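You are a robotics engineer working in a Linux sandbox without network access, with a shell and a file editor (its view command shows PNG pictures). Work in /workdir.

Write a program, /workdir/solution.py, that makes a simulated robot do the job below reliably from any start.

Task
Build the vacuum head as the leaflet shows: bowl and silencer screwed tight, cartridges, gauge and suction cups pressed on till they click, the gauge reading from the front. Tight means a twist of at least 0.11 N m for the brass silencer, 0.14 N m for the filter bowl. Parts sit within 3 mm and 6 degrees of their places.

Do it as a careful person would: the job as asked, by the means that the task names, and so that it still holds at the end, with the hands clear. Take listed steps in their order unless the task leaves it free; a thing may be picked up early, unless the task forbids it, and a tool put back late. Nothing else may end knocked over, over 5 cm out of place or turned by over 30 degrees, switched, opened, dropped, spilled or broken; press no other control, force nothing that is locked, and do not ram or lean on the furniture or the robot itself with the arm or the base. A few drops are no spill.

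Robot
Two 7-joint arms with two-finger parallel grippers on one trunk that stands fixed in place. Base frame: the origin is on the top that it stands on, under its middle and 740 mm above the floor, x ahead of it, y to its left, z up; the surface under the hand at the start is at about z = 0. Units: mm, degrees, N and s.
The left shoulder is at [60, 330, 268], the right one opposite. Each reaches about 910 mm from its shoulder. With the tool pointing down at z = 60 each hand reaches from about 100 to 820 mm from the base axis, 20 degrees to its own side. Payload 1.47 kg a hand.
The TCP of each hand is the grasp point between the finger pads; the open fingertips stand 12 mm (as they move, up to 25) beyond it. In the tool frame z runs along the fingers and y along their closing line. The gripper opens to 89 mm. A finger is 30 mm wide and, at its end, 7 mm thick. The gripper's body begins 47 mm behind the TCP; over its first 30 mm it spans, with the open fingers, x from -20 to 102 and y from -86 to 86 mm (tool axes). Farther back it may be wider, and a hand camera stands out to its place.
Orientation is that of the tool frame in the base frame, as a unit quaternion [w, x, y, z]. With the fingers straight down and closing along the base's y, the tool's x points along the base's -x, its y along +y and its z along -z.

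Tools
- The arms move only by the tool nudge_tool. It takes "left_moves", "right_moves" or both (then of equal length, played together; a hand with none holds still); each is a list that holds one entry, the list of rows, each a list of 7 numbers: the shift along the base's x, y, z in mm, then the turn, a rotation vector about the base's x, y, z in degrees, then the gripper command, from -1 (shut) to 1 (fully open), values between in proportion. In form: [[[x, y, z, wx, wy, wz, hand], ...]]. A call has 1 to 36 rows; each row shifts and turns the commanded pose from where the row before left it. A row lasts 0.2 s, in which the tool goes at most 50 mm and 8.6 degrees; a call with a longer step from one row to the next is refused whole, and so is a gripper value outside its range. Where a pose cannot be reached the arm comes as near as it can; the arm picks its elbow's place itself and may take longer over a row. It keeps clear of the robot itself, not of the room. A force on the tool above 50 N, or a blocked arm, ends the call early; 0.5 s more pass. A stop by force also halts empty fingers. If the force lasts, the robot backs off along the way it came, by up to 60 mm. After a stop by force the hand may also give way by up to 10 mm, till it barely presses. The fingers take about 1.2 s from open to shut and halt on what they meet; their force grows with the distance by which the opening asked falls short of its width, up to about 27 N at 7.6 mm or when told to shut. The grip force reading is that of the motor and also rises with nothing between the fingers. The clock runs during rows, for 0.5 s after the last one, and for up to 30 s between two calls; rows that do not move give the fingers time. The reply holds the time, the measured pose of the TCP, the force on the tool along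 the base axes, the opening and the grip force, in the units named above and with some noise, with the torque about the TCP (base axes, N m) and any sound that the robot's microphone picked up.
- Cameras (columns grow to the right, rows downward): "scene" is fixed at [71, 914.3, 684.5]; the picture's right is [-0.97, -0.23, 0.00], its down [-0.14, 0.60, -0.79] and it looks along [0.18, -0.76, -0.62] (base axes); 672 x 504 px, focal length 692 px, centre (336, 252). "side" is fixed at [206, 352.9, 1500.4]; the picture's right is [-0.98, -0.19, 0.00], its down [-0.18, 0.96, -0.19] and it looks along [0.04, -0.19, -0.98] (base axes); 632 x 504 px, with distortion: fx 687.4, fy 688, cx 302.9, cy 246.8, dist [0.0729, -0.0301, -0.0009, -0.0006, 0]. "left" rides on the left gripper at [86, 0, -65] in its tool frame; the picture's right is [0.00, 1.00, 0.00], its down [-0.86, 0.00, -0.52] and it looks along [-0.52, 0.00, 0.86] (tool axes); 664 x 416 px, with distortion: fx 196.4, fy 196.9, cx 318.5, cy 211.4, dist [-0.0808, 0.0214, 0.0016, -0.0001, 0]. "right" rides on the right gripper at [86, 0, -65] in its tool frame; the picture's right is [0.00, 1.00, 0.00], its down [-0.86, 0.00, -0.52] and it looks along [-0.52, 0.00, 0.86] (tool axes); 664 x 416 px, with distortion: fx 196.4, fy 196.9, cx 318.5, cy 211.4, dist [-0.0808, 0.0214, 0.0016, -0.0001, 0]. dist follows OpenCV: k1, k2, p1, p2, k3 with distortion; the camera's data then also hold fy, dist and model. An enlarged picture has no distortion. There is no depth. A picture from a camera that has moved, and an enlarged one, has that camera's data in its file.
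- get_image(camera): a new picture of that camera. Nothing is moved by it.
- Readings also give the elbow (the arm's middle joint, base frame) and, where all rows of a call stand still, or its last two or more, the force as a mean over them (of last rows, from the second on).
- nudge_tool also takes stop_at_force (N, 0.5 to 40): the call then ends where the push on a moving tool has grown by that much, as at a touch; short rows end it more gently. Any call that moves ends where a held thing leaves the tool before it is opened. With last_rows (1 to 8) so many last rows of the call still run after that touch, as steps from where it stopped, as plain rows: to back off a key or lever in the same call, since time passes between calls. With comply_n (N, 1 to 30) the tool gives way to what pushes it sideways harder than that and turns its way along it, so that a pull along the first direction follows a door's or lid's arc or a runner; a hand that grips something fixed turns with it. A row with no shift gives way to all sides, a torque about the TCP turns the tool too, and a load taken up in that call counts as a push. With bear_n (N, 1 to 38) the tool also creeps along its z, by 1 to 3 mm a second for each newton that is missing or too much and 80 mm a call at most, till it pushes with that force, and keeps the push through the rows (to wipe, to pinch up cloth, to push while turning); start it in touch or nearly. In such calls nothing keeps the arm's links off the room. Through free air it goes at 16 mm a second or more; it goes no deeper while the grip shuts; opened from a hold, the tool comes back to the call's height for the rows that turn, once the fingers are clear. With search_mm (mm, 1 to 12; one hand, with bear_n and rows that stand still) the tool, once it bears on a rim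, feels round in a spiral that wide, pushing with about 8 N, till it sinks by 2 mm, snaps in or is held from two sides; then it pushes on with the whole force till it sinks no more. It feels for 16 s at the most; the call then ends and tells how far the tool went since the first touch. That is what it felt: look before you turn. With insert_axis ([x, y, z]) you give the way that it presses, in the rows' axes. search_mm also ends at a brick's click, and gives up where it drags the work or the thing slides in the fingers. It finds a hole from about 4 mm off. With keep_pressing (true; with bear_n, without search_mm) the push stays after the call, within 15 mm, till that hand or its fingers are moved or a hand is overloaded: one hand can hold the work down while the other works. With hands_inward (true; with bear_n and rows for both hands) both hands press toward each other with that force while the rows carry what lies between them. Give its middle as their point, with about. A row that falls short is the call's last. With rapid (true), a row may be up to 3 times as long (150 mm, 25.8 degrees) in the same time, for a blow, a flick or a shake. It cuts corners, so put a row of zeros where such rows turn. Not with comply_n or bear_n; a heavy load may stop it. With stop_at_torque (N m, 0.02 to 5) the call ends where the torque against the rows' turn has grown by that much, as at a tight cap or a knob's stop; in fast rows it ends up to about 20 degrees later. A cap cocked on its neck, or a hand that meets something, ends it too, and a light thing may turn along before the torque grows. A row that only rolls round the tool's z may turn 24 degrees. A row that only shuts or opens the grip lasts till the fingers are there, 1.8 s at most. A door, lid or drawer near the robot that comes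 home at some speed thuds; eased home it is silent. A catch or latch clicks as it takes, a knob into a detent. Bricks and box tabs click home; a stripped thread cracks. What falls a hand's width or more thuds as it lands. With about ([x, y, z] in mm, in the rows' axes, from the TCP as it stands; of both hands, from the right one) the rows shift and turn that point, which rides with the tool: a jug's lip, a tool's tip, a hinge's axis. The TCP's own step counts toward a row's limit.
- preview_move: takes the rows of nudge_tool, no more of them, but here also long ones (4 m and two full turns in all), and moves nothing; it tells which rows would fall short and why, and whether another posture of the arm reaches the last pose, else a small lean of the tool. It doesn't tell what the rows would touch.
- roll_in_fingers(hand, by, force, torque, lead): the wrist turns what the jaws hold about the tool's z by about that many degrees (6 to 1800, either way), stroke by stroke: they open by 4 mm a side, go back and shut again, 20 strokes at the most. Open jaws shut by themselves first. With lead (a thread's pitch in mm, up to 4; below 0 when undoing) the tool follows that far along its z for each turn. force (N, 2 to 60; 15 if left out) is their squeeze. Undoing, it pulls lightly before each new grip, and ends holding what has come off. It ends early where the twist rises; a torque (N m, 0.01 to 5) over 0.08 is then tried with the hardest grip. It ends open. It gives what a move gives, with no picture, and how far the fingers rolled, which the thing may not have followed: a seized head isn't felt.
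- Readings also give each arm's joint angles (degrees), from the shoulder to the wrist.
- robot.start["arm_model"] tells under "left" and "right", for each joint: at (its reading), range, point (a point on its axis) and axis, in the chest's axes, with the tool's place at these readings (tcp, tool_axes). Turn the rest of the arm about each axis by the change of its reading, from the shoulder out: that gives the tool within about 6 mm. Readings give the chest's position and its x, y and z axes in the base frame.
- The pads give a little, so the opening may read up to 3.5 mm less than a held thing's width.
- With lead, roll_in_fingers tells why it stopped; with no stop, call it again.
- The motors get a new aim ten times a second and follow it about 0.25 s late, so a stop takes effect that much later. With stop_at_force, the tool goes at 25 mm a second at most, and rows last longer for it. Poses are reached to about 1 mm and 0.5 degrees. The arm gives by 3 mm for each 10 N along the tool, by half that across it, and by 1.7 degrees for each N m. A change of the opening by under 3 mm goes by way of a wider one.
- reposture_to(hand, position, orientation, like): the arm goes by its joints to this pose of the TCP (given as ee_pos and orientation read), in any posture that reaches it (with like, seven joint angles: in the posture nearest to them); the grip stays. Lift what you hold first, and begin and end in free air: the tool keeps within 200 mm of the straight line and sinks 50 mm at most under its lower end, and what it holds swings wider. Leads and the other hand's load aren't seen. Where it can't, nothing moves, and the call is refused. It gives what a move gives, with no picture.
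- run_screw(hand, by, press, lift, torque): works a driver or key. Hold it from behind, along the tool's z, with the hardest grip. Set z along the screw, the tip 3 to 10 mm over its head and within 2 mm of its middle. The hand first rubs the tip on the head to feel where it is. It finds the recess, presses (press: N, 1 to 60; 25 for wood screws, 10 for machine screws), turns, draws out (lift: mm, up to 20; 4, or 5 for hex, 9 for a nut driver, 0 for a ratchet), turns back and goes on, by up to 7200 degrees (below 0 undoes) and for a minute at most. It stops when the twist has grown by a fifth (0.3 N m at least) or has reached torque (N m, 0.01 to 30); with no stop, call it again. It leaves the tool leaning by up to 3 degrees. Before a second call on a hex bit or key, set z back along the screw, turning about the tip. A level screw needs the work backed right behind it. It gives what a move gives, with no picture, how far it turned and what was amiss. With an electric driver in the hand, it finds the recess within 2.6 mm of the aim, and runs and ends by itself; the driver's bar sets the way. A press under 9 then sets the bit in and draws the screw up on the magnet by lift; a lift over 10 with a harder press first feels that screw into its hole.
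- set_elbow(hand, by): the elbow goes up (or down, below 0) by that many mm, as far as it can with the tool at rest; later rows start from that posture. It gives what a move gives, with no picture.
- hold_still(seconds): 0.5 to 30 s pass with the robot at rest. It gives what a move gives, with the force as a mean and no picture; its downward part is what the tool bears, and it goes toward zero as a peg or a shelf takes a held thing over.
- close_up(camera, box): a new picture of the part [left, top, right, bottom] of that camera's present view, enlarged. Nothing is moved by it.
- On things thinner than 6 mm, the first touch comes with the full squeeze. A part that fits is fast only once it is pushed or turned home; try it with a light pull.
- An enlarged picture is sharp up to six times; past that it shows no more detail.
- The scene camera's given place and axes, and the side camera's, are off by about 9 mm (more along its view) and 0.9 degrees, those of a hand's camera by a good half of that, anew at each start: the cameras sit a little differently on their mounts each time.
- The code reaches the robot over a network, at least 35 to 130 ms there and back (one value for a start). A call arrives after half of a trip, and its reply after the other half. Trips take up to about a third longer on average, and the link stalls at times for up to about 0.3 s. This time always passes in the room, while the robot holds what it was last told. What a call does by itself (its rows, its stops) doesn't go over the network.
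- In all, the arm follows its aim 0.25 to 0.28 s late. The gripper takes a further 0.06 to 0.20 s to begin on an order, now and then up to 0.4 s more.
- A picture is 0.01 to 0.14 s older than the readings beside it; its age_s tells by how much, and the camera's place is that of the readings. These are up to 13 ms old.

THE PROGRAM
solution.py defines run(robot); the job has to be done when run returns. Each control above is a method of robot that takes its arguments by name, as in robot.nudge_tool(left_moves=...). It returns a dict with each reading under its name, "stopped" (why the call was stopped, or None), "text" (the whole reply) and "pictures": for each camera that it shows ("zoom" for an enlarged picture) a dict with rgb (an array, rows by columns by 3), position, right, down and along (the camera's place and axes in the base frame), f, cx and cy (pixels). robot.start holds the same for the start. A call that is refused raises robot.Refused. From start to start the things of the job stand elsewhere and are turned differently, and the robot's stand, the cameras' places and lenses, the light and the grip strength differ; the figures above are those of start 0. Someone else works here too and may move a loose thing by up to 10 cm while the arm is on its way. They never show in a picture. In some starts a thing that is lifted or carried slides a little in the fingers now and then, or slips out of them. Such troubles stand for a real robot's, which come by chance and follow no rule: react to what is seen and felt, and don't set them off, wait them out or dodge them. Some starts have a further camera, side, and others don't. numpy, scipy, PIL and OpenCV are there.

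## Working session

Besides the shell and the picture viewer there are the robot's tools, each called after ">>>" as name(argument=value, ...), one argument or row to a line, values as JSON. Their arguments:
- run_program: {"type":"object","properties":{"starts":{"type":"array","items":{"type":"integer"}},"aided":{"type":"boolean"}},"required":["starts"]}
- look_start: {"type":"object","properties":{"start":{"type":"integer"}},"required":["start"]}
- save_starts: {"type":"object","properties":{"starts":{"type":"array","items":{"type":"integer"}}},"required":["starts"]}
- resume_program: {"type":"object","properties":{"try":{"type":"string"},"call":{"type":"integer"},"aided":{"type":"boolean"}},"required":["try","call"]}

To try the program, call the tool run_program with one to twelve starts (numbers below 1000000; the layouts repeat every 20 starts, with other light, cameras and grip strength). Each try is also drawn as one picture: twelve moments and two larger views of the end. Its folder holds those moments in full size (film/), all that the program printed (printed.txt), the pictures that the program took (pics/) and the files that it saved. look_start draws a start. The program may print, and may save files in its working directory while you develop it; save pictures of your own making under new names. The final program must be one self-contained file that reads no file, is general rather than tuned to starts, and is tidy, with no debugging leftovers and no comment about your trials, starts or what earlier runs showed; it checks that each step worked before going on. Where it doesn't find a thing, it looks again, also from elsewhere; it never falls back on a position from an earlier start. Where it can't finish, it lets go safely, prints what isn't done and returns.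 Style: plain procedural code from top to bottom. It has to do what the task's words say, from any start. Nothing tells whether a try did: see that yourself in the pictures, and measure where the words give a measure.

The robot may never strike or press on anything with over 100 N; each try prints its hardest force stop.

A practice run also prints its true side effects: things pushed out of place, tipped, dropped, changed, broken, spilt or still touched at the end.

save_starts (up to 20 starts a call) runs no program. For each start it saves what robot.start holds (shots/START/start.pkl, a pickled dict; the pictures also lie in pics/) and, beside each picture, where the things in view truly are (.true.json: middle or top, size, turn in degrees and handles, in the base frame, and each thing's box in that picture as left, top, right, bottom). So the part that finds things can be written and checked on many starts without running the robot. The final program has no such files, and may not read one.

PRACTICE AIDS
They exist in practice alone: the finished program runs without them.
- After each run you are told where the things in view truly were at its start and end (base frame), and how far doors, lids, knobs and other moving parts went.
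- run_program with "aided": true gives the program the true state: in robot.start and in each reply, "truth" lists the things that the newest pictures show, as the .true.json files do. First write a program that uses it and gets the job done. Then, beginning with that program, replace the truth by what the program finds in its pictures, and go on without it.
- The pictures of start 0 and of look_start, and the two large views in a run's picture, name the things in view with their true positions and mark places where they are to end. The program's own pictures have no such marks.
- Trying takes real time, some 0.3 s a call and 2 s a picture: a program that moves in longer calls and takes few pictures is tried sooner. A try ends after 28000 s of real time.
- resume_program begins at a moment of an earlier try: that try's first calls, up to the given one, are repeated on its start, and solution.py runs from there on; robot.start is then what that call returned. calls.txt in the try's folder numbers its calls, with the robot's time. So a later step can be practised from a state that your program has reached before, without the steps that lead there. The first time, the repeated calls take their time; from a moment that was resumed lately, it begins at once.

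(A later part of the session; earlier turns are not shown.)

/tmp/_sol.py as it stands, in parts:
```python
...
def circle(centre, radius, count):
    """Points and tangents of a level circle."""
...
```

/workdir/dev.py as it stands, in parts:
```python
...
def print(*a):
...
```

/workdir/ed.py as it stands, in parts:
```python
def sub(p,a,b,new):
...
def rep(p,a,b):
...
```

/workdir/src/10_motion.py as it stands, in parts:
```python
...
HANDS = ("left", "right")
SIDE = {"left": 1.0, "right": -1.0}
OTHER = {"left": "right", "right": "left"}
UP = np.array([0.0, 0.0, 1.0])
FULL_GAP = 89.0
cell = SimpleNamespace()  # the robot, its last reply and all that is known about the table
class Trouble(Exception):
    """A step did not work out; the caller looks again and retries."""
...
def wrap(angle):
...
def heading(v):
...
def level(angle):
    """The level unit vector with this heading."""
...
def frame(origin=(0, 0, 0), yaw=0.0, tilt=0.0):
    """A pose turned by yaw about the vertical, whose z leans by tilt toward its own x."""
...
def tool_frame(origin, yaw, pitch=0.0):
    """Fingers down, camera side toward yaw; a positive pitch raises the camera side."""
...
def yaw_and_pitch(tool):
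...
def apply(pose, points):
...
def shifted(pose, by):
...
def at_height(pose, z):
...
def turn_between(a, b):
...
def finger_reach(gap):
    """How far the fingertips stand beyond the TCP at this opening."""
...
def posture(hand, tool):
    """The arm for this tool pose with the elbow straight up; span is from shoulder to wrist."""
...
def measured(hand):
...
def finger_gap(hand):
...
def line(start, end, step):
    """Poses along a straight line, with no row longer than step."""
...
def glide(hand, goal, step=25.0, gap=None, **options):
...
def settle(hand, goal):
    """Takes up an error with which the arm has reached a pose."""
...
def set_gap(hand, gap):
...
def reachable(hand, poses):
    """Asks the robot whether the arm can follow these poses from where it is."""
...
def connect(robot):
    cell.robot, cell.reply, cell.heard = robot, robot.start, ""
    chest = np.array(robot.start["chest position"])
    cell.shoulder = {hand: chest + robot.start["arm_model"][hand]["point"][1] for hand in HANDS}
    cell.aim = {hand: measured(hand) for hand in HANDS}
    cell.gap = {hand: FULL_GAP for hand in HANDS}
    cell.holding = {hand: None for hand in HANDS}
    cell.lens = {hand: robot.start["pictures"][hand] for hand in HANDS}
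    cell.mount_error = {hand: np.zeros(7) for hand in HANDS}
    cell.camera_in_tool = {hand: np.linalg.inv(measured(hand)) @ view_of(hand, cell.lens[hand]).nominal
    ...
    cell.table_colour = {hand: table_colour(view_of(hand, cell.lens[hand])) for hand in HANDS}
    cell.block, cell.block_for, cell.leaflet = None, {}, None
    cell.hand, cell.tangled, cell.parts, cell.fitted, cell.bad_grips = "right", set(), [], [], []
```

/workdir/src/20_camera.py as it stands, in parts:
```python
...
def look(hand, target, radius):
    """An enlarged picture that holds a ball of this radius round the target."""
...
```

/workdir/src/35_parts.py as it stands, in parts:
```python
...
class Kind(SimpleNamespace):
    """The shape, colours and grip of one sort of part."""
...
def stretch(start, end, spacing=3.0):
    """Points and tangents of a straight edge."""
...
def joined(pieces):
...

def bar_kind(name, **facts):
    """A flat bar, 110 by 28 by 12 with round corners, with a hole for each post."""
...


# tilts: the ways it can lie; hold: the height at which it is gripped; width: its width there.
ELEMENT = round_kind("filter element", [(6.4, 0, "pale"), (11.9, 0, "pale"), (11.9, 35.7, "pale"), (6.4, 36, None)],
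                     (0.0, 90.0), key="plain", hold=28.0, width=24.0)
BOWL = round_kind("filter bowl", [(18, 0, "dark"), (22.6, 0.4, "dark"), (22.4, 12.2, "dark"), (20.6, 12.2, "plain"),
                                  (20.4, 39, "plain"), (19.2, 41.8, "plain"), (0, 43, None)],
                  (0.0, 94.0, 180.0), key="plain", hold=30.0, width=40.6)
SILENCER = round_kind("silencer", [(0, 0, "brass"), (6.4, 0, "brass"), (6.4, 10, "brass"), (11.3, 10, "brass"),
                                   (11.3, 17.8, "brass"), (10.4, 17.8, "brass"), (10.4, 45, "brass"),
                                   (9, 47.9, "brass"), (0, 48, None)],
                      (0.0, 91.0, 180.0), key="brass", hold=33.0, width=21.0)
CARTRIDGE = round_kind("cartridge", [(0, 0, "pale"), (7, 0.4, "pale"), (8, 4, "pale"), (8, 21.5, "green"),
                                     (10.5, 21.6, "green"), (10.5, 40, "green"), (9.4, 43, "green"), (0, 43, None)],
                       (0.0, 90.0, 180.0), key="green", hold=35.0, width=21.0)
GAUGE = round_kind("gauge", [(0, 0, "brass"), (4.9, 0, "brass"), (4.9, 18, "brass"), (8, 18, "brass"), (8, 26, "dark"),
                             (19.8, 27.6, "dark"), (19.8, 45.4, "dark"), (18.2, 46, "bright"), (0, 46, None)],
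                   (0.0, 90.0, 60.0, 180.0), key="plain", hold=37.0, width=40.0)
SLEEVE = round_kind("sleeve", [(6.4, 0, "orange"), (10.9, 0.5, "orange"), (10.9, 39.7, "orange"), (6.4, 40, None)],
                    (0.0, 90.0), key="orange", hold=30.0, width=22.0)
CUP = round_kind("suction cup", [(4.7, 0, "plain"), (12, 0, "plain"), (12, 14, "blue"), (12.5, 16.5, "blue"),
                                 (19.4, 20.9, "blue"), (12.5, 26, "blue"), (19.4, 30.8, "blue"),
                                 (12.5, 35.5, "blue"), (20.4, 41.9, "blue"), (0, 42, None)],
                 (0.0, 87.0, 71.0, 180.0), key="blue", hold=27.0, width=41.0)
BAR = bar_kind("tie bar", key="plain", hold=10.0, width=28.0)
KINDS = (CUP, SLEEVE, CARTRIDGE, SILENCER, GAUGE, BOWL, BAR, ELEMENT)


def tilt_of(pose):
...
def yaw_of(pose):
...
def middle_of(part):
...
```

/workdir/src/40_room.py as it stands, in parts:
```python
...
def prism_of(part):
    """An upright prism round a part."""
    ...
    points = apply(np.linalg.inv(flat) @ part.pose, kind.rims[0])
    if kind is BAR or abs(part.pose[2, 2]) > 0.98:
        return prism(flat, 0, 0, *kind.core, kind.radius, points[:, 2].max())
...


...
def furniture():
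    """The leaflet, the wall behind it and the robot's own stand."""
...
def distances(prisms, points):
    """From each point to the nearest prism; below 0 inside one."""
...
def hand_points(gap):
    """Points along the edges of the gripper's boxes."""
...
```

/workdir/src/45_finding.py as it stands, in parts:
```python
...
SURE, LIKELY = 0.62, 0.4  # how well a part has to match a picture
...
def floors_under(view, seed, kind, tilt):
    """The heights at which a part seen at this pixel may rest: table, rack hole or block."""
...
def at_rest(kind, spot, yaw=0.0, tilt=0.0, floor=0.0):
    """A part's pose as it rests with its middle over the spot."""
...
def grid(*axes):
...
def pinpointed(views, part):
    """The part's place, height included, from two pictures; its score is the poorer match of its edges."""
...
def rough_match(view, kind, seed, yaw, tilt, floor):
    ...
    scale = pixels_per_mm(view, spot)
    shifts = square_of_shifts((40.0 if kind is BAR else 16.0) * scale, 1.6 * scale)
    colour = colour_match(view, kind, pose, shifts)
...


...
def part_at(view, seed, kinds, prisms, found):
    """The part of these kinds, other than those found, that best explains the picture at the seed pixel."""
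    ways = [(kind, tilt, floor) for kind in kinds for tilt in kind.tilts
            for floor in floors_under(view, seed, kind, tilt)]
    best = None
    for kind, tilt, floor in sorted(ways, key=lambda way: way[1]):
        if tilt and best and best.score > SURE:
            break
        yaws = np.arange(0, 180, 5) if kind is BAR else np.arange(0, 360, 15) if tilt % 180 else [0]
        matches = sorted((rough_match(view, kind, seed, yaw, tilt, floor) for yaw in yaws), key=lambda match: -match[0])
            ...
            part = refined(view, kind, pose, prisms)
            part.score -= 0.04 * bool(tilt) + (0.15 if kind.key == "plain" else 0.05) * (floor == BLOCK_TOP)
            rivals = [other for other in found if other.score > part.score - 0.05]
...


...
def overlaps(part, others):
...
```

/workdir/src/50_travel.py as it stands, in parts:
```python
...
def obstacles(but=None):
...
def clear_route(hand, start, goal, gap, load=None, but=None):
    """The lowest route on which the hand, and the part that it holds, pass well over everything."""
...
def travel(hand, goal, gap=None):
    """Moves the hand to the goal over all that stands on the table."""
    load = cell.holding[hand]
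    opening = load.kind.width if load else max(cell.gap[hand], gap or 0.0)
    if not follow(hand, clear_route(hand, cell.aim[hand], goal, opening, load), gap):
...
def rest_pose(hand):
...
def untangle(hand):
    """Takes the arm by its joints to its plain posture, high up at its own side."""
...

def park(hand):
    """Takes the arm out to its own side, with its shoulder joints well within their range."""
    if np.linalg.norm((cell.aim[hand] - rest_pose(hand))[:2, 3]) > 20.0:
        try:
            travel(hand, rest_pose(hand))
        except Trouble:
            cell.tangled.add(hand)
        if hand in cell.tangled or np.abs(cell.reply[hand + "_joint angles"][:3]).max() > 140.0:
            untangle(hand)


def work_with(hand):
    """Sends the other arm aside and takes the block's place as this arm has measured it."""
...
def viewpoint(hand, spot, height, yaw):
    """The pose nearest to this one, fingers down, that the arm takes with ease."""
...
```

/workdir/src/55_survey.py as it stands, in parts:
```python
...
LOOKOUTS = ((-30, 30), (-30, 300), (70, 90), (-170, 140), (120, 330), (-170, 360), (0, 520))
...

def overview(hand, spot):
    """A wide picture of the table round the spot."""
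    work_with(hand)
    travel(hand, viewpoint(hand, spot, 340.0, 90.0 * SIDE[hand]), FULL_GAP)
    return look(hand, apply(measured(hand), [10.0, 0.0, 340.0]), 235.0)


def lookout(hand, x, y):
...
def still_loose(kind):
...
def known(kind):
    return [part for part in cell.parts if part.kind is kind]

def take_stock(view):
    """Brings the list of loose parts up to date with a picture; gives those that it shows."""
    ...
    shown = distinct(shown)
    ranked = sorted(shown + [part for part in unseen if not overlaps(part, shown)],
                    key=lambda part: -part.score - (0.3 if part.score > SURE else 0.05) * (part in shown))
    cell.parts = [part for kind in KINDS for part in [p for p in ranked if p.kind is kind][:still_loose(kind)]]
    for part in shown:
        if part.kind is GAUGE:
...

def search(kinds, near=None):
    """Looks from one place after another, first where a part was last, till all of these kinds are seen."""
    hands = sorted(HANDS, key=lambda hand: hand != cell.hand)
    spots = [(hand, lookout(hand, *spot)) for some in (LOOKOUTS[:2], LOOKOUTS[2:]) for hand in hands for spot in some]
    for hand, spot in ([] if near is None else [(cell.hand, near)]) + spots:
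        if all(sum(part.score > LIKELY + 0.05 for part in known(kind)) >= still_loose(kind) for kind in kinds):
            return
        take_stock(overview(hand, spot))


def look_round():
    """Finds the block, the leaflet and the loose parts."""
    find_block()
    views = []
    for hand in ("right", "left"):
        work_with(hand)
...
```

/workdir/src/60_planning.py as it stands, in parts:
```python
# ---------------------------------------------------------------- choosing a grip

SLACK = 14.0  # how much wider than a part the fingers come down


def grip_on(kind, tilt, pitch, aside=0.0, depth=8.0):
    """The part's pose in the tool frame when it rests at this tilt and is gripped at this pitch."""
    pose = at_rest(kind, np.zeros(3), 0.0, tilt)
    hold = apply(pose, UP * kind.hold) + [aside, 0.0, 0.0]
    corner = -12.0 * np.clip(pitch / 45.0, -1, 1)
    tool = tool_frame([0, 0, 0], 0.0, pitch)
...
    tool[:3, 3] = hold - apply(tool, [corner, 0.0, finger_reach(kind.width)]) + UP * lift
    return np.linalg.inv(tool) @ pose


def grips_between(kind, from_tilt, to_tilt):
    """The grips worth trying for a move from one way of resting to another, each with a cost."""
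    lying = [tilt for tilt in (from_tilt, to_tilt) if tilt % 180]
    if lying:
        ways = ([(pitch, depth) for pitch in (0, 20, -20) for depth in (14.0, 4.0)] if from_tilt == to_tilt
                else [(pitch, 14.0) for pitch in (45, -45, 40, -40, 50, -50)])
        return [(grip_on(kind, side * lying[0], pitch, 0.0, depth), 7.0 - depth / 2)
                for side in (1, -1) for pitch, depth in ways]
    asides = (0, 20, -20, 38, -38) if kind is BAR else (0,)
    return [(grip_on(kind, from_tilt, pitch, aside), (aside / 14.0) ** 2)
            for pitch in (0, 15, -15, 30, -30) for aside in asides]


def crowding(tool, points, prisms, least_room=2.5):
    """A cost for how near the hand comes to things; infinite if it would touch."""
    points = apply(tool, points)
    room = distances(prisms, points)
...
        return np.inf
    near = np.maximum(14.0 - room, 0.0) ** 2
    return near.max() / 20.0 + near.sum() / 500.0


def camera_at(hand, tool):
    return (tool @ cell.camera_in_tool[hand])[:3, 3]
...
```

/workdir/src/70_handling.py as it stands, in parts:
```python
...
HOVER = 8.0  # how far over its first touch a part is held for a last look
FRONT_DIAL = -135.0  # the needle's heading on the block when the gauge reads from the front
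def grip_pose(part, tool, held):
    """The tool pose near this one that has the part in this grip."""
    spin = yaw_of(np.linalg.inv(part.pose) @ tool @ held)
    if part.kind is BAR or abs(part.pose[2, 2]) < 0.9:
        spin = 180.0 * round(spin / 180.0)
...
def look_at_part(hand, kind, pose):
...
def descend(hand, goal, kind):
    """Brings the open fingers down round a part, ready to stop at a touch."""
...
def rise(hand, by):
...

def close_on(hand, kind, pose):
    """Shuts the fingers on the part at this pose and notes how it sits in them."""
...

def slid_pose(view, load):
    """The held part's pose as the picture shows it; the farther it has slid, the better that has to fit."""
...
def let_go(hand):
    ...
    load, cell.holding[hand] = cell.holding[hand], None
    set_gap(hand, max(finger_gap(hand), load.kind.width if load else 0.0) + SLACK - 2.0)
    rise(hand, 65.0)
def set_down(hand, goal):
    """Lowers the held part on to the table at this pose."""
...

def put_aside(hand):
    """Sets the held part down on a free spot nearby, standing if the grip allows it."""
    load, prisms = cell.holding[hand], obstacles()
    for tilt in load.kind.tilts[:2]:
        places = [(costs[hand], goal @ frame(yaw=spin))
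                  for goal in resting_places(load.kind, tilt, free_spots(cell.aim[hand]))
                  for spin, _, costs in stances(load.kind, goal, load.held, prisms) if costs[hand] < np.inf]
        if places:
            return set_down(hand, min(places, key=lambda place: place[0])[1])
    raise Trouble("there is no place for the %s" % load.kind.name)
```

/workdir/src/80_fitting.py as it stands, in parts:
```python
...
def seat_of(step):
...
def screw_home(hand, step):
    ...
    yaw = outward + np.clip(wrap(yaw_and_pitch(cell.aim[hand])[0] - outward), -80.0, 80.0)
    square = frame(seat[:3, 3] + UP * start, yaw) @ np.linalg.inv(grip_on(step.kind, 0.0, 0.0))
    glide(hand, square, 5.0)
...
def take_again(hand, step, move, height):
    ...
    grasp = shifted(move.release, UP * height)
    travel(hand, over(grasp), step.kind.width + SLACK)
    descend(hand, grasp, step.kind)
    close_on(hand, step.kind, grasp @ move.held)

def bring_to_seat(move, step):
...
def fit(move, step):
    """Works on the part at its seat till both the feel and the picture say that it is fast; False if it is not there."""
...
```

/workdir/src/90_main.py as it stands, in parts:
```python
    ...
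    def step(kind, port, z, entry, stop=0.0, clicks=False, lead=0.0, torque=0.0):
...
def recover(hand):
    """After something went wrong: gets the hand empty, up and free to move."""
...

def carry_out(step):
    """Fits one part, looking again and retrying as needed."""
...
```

View /workdir/runs/011_start2/film.png

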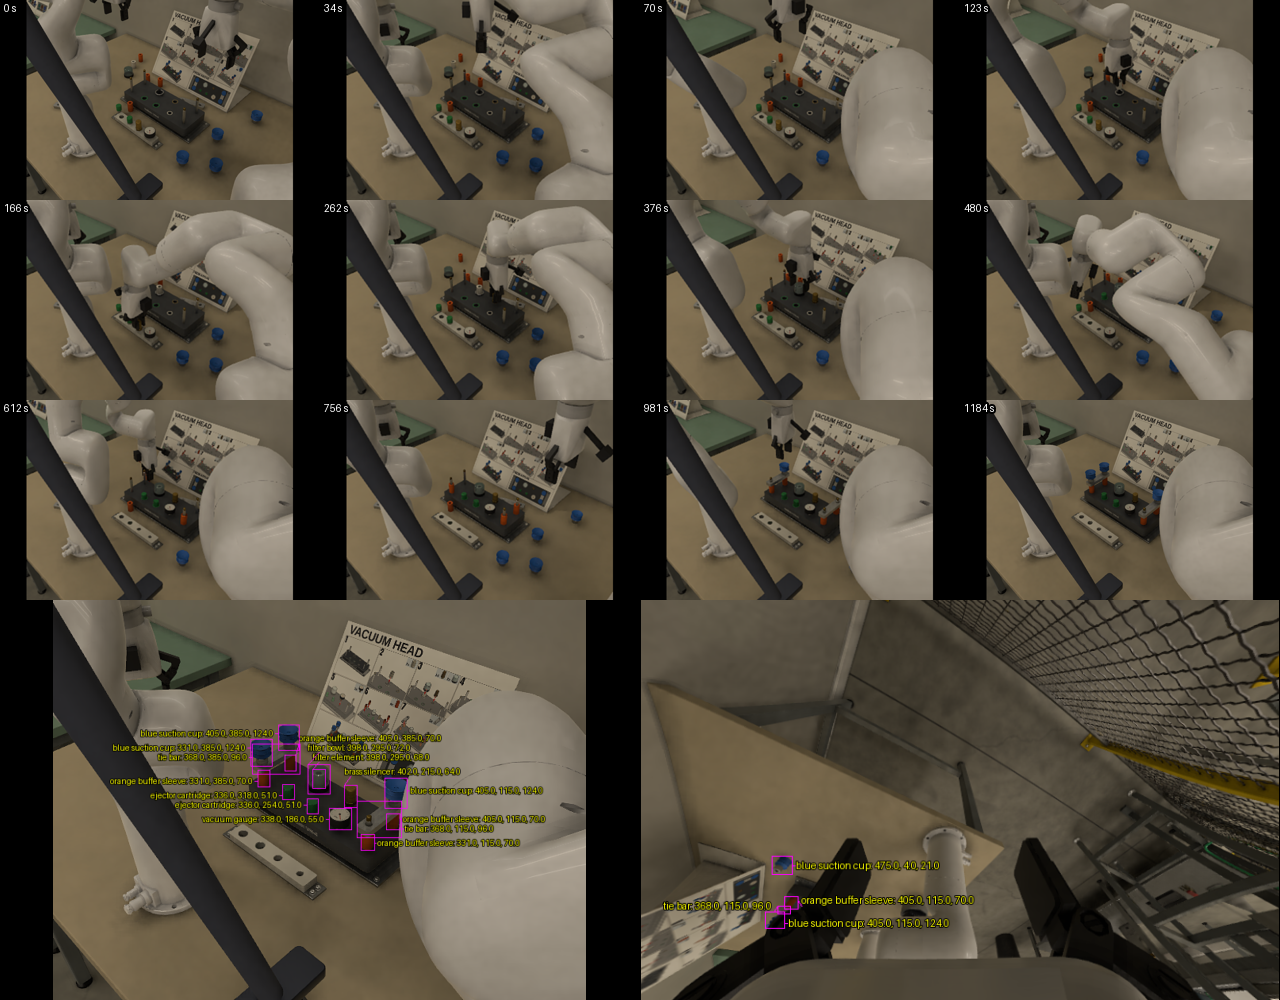

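```bash
cd /workdir && cp -r src /tmp/src011 && python3 - <<'E'
from ed import *
p='src/35_parts.py'
sub(p,'def bar_kind','# tilts: the ways','''def bar_kind(name, on_edge, **facts):
    """A bar, 110 by 28 by 12 with round corners and a hole for each post, flat or on its long edge."""
    rims = []
    for z in (0.0, 12.0):
        points, tangents = circle([0, 0, z], 5.0, 12)
        rims.append((points + np.sign(points.round(3)) * [50, 9, 0], tangents))
        for side in (1, -1):
            rims += [stretch([-50, 14 * side, z], [50, 14 * side, z], 5.0),
                     stretch([55 * side, -9, z], [55 * side, 9, z]), circle([37 * side, 0, z], 6.3, 16)]
    points, tangents = joined(rims)
    core, radius, height = np.array([50.0, 9.0]), 5.0, 12.0
    if on_edge:
        points, tangents = points[:, [0, 2, 1]] + [0, -6, 14], tangents[:, [0, 2, 1]]
        core, radius, height = np.array([53.0, 5.0]), 1.0, 28.0
    top = np.array([[x, y * (core[1] + radius), height] for x in (-49, -24, -12, 0, 12, 24, 49)
                    for y in (-0.7, -0.2, 0.2, 0.7)])
    return Kind(name=name, corners=np.array([[radius, 0.0], [radius, height]]), core=core, rims=[points, tangents],
                skin=[top, np.tile(UP, (len(top), 1)), np.full(len(top), "metal", object)],
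                walls=[], tilts=(0.0,), height=height, radius=radius, **facts)


''')
rep(p,'''BAR = bar_kind("tie bar", key="plain", hold=10.0, width=28.0)
KINDS = (CUP, SLEEVE, CARTRIDGE, SILENCER, GAUGE, BOWL, BAR, ELEMENT)
''','''BAR = bar_kind("tie bar", False, key="plain", hold=10.0, width=28.0)
BAR_ON_EDGE = bar_kind("tie bar", True, key="plain", hold=24.0, width=12.0)
BARS = (BAR, BAR_ON_EDGE)
KINDS = (CUP, SLEEVE, CARTRIDGE, SILENCER, GAUGE, BOWL, BAR, ELEMENT)
''')
rep('src/40_room.py','if kind is BAR or abs(part.pose[2, 2]) > 0.98:','if abs(part.pose[2, 2]) > 0.98:')
p='src/45_finding.py'
rep(p,'(40.0 if kind is BAR else 16.0)','(40.0 if kind in BARS else 16.0)')
rep(p,'np.arange(0, 180, 5) if kind is BAR else','np.arange(0, 180, 5) if kind in BARS else')
rep(p,'''    ways = [(kind, tilt, floor) for kind in kinds for tilt in kind.tilts
            for floor in floors_under(view, seed, kind, tilt)]
    best = None
    for kind, tilt, floor in sorted(ways, key=lambda way: way[1]):
        if tilt and best and best.score > SURE:
            break
''','''    ways = [(tilt > 0 or kind is BAR_ON_EDGE, kind, tilt, floor) for kind in kinds + [BAR_ON_EDGE] * (BAR in kinds)
            for tilt in kind.tilts for floor in floors_under(view, seed, kind, tilt)]
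    best = None
    for fallen, kind, tilt, floor in sorted(ways, key=lambda way: way[0]):
        if fallen and best and best.score > SURE:
            break
''')
rep(p,'part.score -= 0.04 * bool(tilt) +','part.score -= 0.04 * fallen +')

p='src/50_travel.py'
sub(p,'def park','def work_with','''def park(hand):
    """Takes the arm out to its own side."""
    if np.linalg.norm((cell.aim[hand] - rest_pose(hand))[:2, 3]) > 20.0:
        try:
            travel(hand, rest_pose(hand))
        except Trouble:
            untangle(hand)


''')
rep(p,'opening = load.kind.width if load','opening = load.width if load')

p='src/55_survey.py'
rep(p,'''def overview(hand, spot):
    """A wide picture of the table round the spot."""
    work_with(hand)
    travel(hand, viewpoint(hand, spot, 340.0, 90.0 * SIDE[hand]), FULL_GAP)
    return look(hand, apply(measured(hand), [10.0, 0.0, 340.0]), 235.0)
''','''def overview(hand, spot, height=340.0, turn=0.0):
    """A wide picture of the table round the spot."""
    work_with(hand)
    travel(hand, viewpoint(hand, spot, height, (90.0 - turn) * SIDE[hand]), FULL_GAP)
    return look(hand, apply(measured(hand), [10.0, 0.0, height]), 0.69 * height)
''')
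rep(p,'''    return [part for part in cell.parts if part.kind is kind]''','''    return [part for part in cell.parts if part.kind.name == kind.name]''')
rep(p,'''    ranked = sorted(shown + [part for part in unseen if not overlaps(part, shown)],
                    key=lambda part: -part.score - (0.3 if part.score > SURE else 0.05) * (part in shown))
    cell.parts = [part for kind in KINDS for part in [p for p in ranked if p.kind is kind][:still_loose(kind)]]
''','''    cell.parts = sorted(shown + [part for part in unseen if not overlaps(part, shown)],
                        key=lambda part: -part.score - (0.3 if part.score > SURE else 0.05) * (part in shown))
    cell.parts = [part for kind in KINDS for part in known(kind)[:still_loose(kind)]]
''')
sub(p,'def search','def look_round','''def search(kinds, near=None):
    """Looks from one place after another, first round where a part was last, till all of these kinds are seen."""
    hands = sorted(HANDS, key=lambda hand: hand != cell.hand)
    looks = [] if near is None else [(cell.hand, near, 340.0, 0.0), (cell.hand, near, 230.0, 170.0),
                                     (cell.hand, near, 230.0, 60.0)]
    looks += [(hand, lookout(hand, *spot), 340.0, 70.0 * (cell.searches % 3))
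              for some in (LOOKOUTS[:2], LOOKOUTS[2:]) for hand in hands for spot in some]
    for place in looks:
        if all(sum(part.score > LIKELY + 0.05 for part in known(kind)) >= still_loose(kind) for kind in kinds):
            return
        take_stock(overview(*place))
    cell.searches += 1


''')
rep('src/10_motion.py','''cell.block, cell.block_for, cell.leaflet = None, {}, None''','''cell.block, cell.block_for, cell.leaflet, cell.searches = None, {}, None, 0''')

open('src/60_planning.py','w').write('''# ---------------------------------------------------------------- choosing a grip

SLACK = 14.0  # how much wider than a part the fingers come down where there is room


def grip_on(kind, tilt, pitch, aside=0.0, depth=8.0, slack=SLACK, by_ends=False, cost=0.0):
    """A grip at this pitch on a part that rests at this tilt; held is the part's pose in the tool frame."""
    pose, width = at_rest(kind, np.zeros(3), 90.0 * by_ends, tilt), kind.height if by_ends else kind.width
    hold = apply(pose, UP * (kind.height / 2 if by_ends else kind.hold)) + [aside, 0.0, 0.0]
    corner = -12.0 * np.clip(pitch / 45.0, -1, 1)
    tool = tool_frame([0, 0, 0], 0.0, pitch)
    lift = (15.0 - abs(corner)) * abs(np.sin(np.radians(pitch))) - min(depth, hold[2] - 2.0)
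    tool[:3, 3] = hold - apply(tool, [corner, 0.0, finger_reach(width)]) + UP * lift
    return SimpleNamespace(held=np.linalg.inv(tool) @ pose, width=width, opening=width + slack,
                           cost=cost + (SLACK - slack) / 2)


def grips_between(kind, from_tilt, to_tilt):
    """The grips for a move from one way of resting to another, the plainest first."""
    slacks, lying = (SLACK, SLACK / 2), from_tilt if from_tilt % 180 else to_tilt
    if kind is BAR:
        grips = [grip_on(kind, 0.0, pitch, aside, slack=slack, cost=(aside / 14.0) ** 2)
                 for pitch in (0, 15, -15, 30, -30) for aside in (0, 20, -20, 38, -38) for slack in slacks]
    elif lying % 180 == 0:
        grips = [grip_on(kind, lying, pitch, aside, slack=slack, cost=abs(aside) / 3.0)
                 for pitch in (0, 15, -15, 30, -30) for aside in (0, 9, -9) for slack in slacks]
    elif from_tilt != to_tilt:
        grips = [grip_on(kind, side * lying, pitch, -side * back, 14.0, cost=back / 3.0)
                 for side in (1, -1) for pitch in (45, -45, 40, -40, 50, -50) for back in (0, 7, 13)]
    else:
        grips = [grip_on(kind, side * lying, pitch, aside, depth, slack, by_ends,
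                         7.0 - depth / 2 + abs(aside) / 3.0 + 4.0 * by_ends)
                 for side in (1, -1) for pitch in (0, 25, -25) for aside in (0, 9, -9) for depth in (14.0, 4.0)
                 for slack in slacks for by_ends in ((False, True) if abs(lying - 90) < 5 else (False,))]
    return sorted(grips, key=lambda grip: grip.cost)


def crowding(tool, points, prisms, least_room=2.5):
    """A cost for how near the hand comes to things; infinite if it would touch."""
    points = apply(tool, points)
    room = distances(prisms, points)
    if room.min() < least_room or points[:, 2].min() < 1.0:
        return np.inf
    near = np.maximum(14.0 - room, 0.0) ** 2
    return near.max() / 20.0 + near.sum() / 500.0


def camera_at(hand, tool):
    return (tool @ cell.camera_in_tool[hand])[:3, 3]


def strain(hand, tool):
    """A cost for how near the arm comes to the ends of its range and to the other arm; infinite beyond them."""
    arm, longest = posture(hand, tool), posture(hand, at_height(tool, max(tool[2, 3] + 50.0, 190.0))).span
    if (arm.span < 115.0 or longest > 645.0 or abs(arm.last_joint) > 170.0
            or distances(furniture()[:2], arm.wrist) < 55.0):
        return np.inf
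    apart = np.linalg.norm((camera_at(hand, tool) - cell.shoulder[OTHER[hand]])[:2])
    return ((max(220.0 - arm.span, 0.0) / 30.0) ** 2 + (max(longest - 580.0, 0.0) / 30.0) ** 2
            + (max(abs(arm.last_joint) - 100.0, 0.0) / 25.0) ** 2 + (max(160.0 - apart, 0.0) / 18.0) ** 2
            + abs(yaw_and_pitch(tool)[1]) / 12.0)


def bad_record(tool):
    """A cost for each time that something went wrong with the hand about here."""
    return 6.0 * sum(np.linalg.norm(tool[:3, 3] - bad[:3, 3]) < 25.0 and np.linalg.norm(turn_between(tool, bad)) < 25.0
                     for bad in cell.bad_grips)


def stances(kind, pose, grip, prisms, spins=None):
    """The ways to have the hand at a part with this grip: (spin about its axis, tool pose, cost for each hand)."""
    if spins is None:
        spins = (0, 180) if kind is BAR or abs(pose[2, 2]) < 0.99 else range(0, 360, 15)
    points, middle = hand_points(grip.opening), apply(pose, UP * kind.height / 2)
    prisms = prisms[:1] + [p for p in prisms if distances([p], middle * [1, 1, 0]) < 260.0]
    found = []
    for spin in spins:
        tool = pose @ frame(yaw=spin) @ np.linalg.inv(grip.held)
        cost = crowding(tool, points, prisms) if tool[2, 2] < -0.6 and abs(tool[2, 1]) < 0.1 else np.inf
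        if cost < np.inf:
            sight = np.linspace(middle, camera_at(cell.hand, tool), 12)[3:]
            cost += bad_record(tool) + 3.0 * (distances(prisms, sight).min() < 0)
            found.append((spin, tool, {hand: cost + strain(hand, tool) for hand in HANDS}))
    return [stance for stance in found if min(stance[2].values()) < np.inf]


def moves_for(part, goals, to_seat=False):
    """Ways to take the part to one of the goals; on its seat, the gauge must read from the front."""
    kind, prisms, moves = part.kind, obstacles(but=part), []
    aligned = to_seat and kind is GAUGE
    for grip in grips_between(kind, abs(round(tilt_of(part.pose))), abs(round(tilt_of(goals[0])))):
        if grip.cost and moves and grip.cost + 3.0 > min(move.cost for move in moves):
            break
        picks = stances(kind, part.pose, grip, prisms)
        for goal in goals if picks else []:
            places = None if aligned else stances(kind, goal, grip, prisms)
            for spin, grasp, pick_cost in picks:
                for goal_spin, release, place_cost in (
                        stances(kind, goal, grip, prisms, [spin + FRONT_DIAL - part.dial]) if aligned else places):
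                    turn = abs(wrap(heading(release[:3, 1]) - heading(grasp[:3, 1]))) / 200.0
                    way = np.linalg.norm(release[:3, 3] - grasp[:3, 3]) / 200.0
                    cost = grip.cost + turn + way + 10.0 * max(0.5 - part.score, 0.0)
                    moves += [SimpleNamespace(hand=hand, part=part, grip=grip, grasp=grasp, release=release,
                                              goal=goal @ frame(yaw=goal_spin), to_seat=to_seat,
                                              cost=cost + pick_cost[hand] + place_cost[hand] + 0.7 * (hand != cell.hand))
                              for hand in HANDS if pick_cost[hand] + place_cost[hand] < np.inf]
    return moves


def drags_for(part):
    """Ways to draw a bar into the open, or tip it flat, with the shut fingertips on its top."""
    prisms, points, moves = obstacles(but=part), hand_points(0.0), []
    top = middle_of(part) + UP * (part.kind.height / 2 + finger_reach(0.0))
    edges = apply(part.pose, part.kind.rims[0]) * [1, 1, 0] + UP * (middle_of(part)[2] + 3.0)
    for away in (35.0 * level(yaw_of(part.pose) + side) for side in (90.0, -90.0)):
        room = min(distances(prisms, edges + away).min(), 20.0)
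        for yaw in range(0, 360, 30):
            grasp, release = tool_frame(top, yaw), tool_frame(top + away, yaw)
            cost = crowding(grasp, points, prisms) + crowding(release, points, prisms) + bad_record(grasp) - room
            moves += [SimpleNamespace(hand=hand, part=part, grip=None, grasp=grasp, release=release, to_seat=False,
                                      cost=cost + strain(hand, grasp) + strain(hand, release)) for hand in HANDS]
    return [move for move in moves if move.cost < np.inf]


def over(tool):
    """The pose above a grip from which the part is looked at."""
    return shifted(tool, UP * 70.0)


def first_feasible(moves, entry=0.0):
    """The cheapest move that the robot says it can make; moves like one that it cannot are passed over."""
    moves = sorted(moves, key=lambda move: move.cost)
    for hand in dict.fromkeys(move.hand for move in moves):
        work_with(hand)
        failed = []
        for move in moves:
            if len(failed) >= 14:
                break
            if move.hand != hand or any(np.allclose(end[:3, :3], bad[:3, :3], atol=0.15) and np.allclose(end, bad, atol=12.0)
                                        for end in (move.grasp, move.release) for bad in failed):
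                continue
            way = clear_route(hand, cell.aim[hand], over(move.grasp), move.grip.opening if move.grip else 0.0)
            way += line(over(move.grasp), move.grasp, 25.0)
            if not reachable(hand, way):
                failed.append(move.grasp)
                continue
            if move.grip:
                hover, load = shifted(move.release, UP * (entry + HOVER)), load_of(move.part.kind, move.grip.held, 0.0)
                way += clear_route(hand, move.grasp, hover, move.grip.width, load, move.part)
            if reachable(hand, way + line(way[-1], move.release, 25.0)):
                return move
            failed.append(move.release)
    return None


def free_spots(seat, but=None):
    """A few roomy places on the table from which an arm can go on to the seat."""
    spots = grid(np.arange(180.0, 600.0, 30.0), np.arange(-450.0, 680.0, 30.0), [0.0])
    room = distances(obstacles(but), spots)
    reach = np.array([np.linalg.norm((spots - cell.shoulder[hand])[:, :2], axis=1) for hand in HANDS
                      if np.linalg.norm((seat[:3, 3] - cell.shoulder[hand])[:2]) < 670.0])
    cost = (np.linalg.norm(spots - seat[:3, 3], axis=1) + 5.0 * np.maximum(90.0 - room, 0.0)
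            + 1000.0 * ((room < 45.0) | ~((reach > 260.0) & (reach < 590.0)).any(0)))
    chosen = []
    for spot in spots[np.argsort(cost)]:
        if len(chosen) < 4 and all(np.linalg.norm(spot - other) > 130.0 for other in chosen):
            chosen.append(spot)
    return chosen


def resting_places(kind, tilt, spots, prisms):
    """Poses at these spots that are clear of all else and, if lying, let a hand stand the part up."""
    yaws = range(0, 360, 45) if tilt % 180 or kind is BAR else [0]
    poses = [at_rest(kind, spot, yaw, tilt) for spot in spots for yaw in yaws]
    raising = [grip for grip in grips_between(kind, tilt, 0) if grip.held[2, 2] < 0 and not grip.cost]
    return [pose for pose in poses if distances(prisms, apply(pose, kind.rims[0])).min() > 10.0
            and any(min(costs.values()) < 10.0 for grip in raising for _, _, costs in stances(kind, pose, grip, prisms))]


def move_aside(parts, seat, upright):
    """The best move of one of these parts to a free spot, where it then stands, or else lies."""
    moves = []
    for part in parts:
        kind, rests = part.kind, abs(round(tilt_of(part.pose)))
        if kind is not BAR_ON_EDGE and (rests < 180 if upright else rests > 0):
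            tilt = 0.0 if upright else rests if rests < 180 else kind.tilts[1]
            goals = resting_places(kind, tilt, free_spots(seat, part), obstacles(but=part))
            moves += moves_for(part, goals) if goals else []
    return first_feasible(moves)


def next_move(step):
    """Straight to the seat if that can be done; else to a free spot; else a neighbour has to make room."""
    seat, wanted = seat_of(step), known(step.kind)
    standing = [part for part in wanted if part.kind is step.kind and part.pose[2, 2] > 0.99]
    neighbours = [other for other in cell.parts if other not in wanted
                  and any(distances([prism_of(other)], middle_of(part) * [1, 1, 0]) < 70.0 for part in wanted)]
    return (first_feasible([move for part in standing for move in moves_for(part, [seat], True)], step.entry)
            or move_aside(wanted, seat, True) or move_aside(wanted, seat, False)
            or first_feasible([move for part in wanted if part.kind in BARS for move in drags_for(part)])
            or move_aside(neighbours, seat, True) or move_aside(neighbours, seat, False))


''')

p='src/70_handling.py'
rep(p,'''    if part.kind is BAR or abs(part.pose[2, 2]) < 0.9:''','''    if part.kind is BAR or abs(part.pose[2, 2]) < 0.99:''')
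sub(p,'def close_on','def slid_pose','''def load_of(kind, held, width):
    """A part in the fingers: its pose in the tool frame, its width there, and a gauge's needle."""
    return SimpleNamespace(kind=kind, held=held, width=width, dial=0.0)


def close_on(hand, kind, grip, pose):
    """Shuts the fingers on the part at this pose and notes how it sits in them."""
    set_gap(hand, 0.0)
    if abs(finger_gap(hand) - grip.width) > 5.5:
        set_gap(hand, grip.opening)
        raise Trouble("the fingers did not close on the %s" % kind.name)
    held = np.linalg.inv(measured(hand)) @ pose
    held[1, 3] = grip.held[1, 3]
    cell.holding[hand] = load_of(kind, held, grip.width)


def look_down_on(move, gap):
    """Goes over the part and looks whether it is still as planned; gives the picture and the part as now seen."""
    travel(move.hand, over(move.grasp), gap)
    middle, axis = middle_of(move.part), move.part.pose[:3, 2]
    view = look(move.hand, middle, 85.0)
    for part in take_stock(view):
        if part.kind is move.part.kind and np.linalg.norm(middle_of(part) - middle) < 8.0 and part.pose[:3, 2] @ axis > 0.96:
            return view, part
    raise Trouble("the %s is not as it was" % move.part.kind.name)


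def pick(move):
    """Looks at the part from above, comes down round it, looks again and grips it."""
    hand, grip, kind = move.hand, move.grip, move.part.kind
    above, part = look_down_on(move, grip.opening)
    grasp = grip_pose(part, move.grasp, grip.held)
    if crowding(grasp, hand_points(grip.opening), obstacles(but=part), 0.5) == np.inf:
        raise Trouble("there is no room for that grip on the %s" % kind.name)
    glide(hand, over(grasp), 10.0)
    descend(hand, grasp, kind)
    near = pinpointed([above, look_at_part(hand, kind, part.pose)], part)
    cell.parts = [other for other in cell.parts if other is not part]
    if near.score < 0.8 * LIKELY:
        raise Trouble("the %s has moved" % kind.name)
    grasp = grip_pose(near, grasp, grip.held)
    settle(hand, grasp)
    close_on(hand, kind, grip, grasp @ grip.held)
    rise(hand, 40.0)


def drag(move):
    """Sets the shut fingertips lightly on the part and draws it along."""
    hand = move.hand
    _, part = look_down_on(move, 0.0)
    cell.parts.remove(part)
    if not glide(hand, shifted(move.grasp, UP * -6.0), 2.0, stop_at_force=2.0):
        away = (move.release - move.grasp)[:3, 3]
        glide(hand, shifted(cell.aim[hand], away), 2.5, bear_n=4.0)
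    rise(hand, 65.0)


def has_part(hand):
    load = cell.holding[hand]
    return bool(load) and finger_gap(hand) > 0.4 * load.width


''')
rep(p,'load.kind.width if load else 0.0','load.width if load else 0.0')
sub(p,'def put_aside',None,'''def put_aside(hand):
    """Sets the held part down on a free spot nearby, standing if the grip allows it."""
    load, prisms = cell.holding[hand], obstacles()
    grip = SimpleNamespace(held=load.held, opening=load.width + SLACK)
    for tilt in load.kind.tilts[:2]:
        places = [(costs[hand], goal @ frame(yaw=spin))
                  for goal in resting_places(load.kind, tilt, free_spots(cell.aim[hand]), prisms)
                  for spin, _, costs in stances(load.kind, goal, grip, prisms) if costs[hand] < np.inf]
        if places:
            return set_down(hand, min(places, key=lambda place: place[0])[1])
    raise Trouble("there is no place for the %s" % load.kind.name)


''')
p='src/80_fitting.py'
rep(p,'np.linalg.inv(grip_on(step.kind, 0.0, 0.0))','np.linalg.inv(grip_on(step.kind, 0.0, 0.0).held)')
rep(p,'travel(hand, over(grasp), step.kind.width + SLACK)','travel(hand, over(grasp), move.grip.opening)')
rep(p,'close_on(hand, step.kind, grasp @ move.held)','close_on(hand, step.kind, move.grip, grasp @ move.grip.held)')
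p='src/90_main.py'
sub(p,'def carry_out','def run','''def make_ready(move):
    """Moves a part to where it can be gripped for its seat, or out of another's way."""
    if move.grip:
        pick(move)
        set_down(move.hand, move.goal)
    else:
        drag(move)


def carry_out(step):
    """Fits one part, looking again and retrying as needed."""
    move, at_seat, last_seen, stuck = None, False, None, 0
    for _ in range(20):
        try:
            if not at_seat:
                if last_seen is not None or not known(step.kind):
                    search([step.kind], last_seen)
                move = next_move(step)
                if move is None:
                    stuck += 1
                    if stuck > 2:
                        return False
                    for hand in HANDS:
                        park(hand)
                        untangle(hand)
                    cell.parts, last_seen = [], middle_of(known(step.kind)[0]) if known(step.kind) else None
                    search(KINDS, last_seen)
                    continue
                if not move.to_seat:
                    make_ready(move)
                    last_seen = move.release[:3, 3]
                    continue
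                pick(move)
                bring_to_seat(move, step)
                at_seat = True
            if fit(move, step):
                return True
            at_seat, last_seen = False, seat_of(step)[:3, 3]
        except Trouble as trouble:
            print("retrying:", trouble)
            cell.bad_grips.append(cell.aim[cell.hand])
            last_seen = measured(cell.hand)[:3, 3]
            recover(cell.hand)
    return False


''')
E
grep -n "bad_grips\|\.held\b" src/8*.py src/9*.py | head -30
```

```text
src/80_fitting.py:12:    return (measured(hand) @ cell.holding[hand].held)[2, 3] - step.z
src/80_fitting.py:19:    return seat_of(step) @ frame(yaw=spin) @ np.linalg.inv(load.held)
src/80_fitting.py:85:    square = frame(seat[:3, 3] + UP * start, yaw) @ np.linalg.inv(grip_on(step.kind, 0.0, 0.0).held)
src/80_fitting.py:146:    close_on(hand, step.kind, move.grip, grasp @ move.grip.held)
src/90_main.py:76:            cell.bad_grips.append(cell.aim[cell.hand])
```

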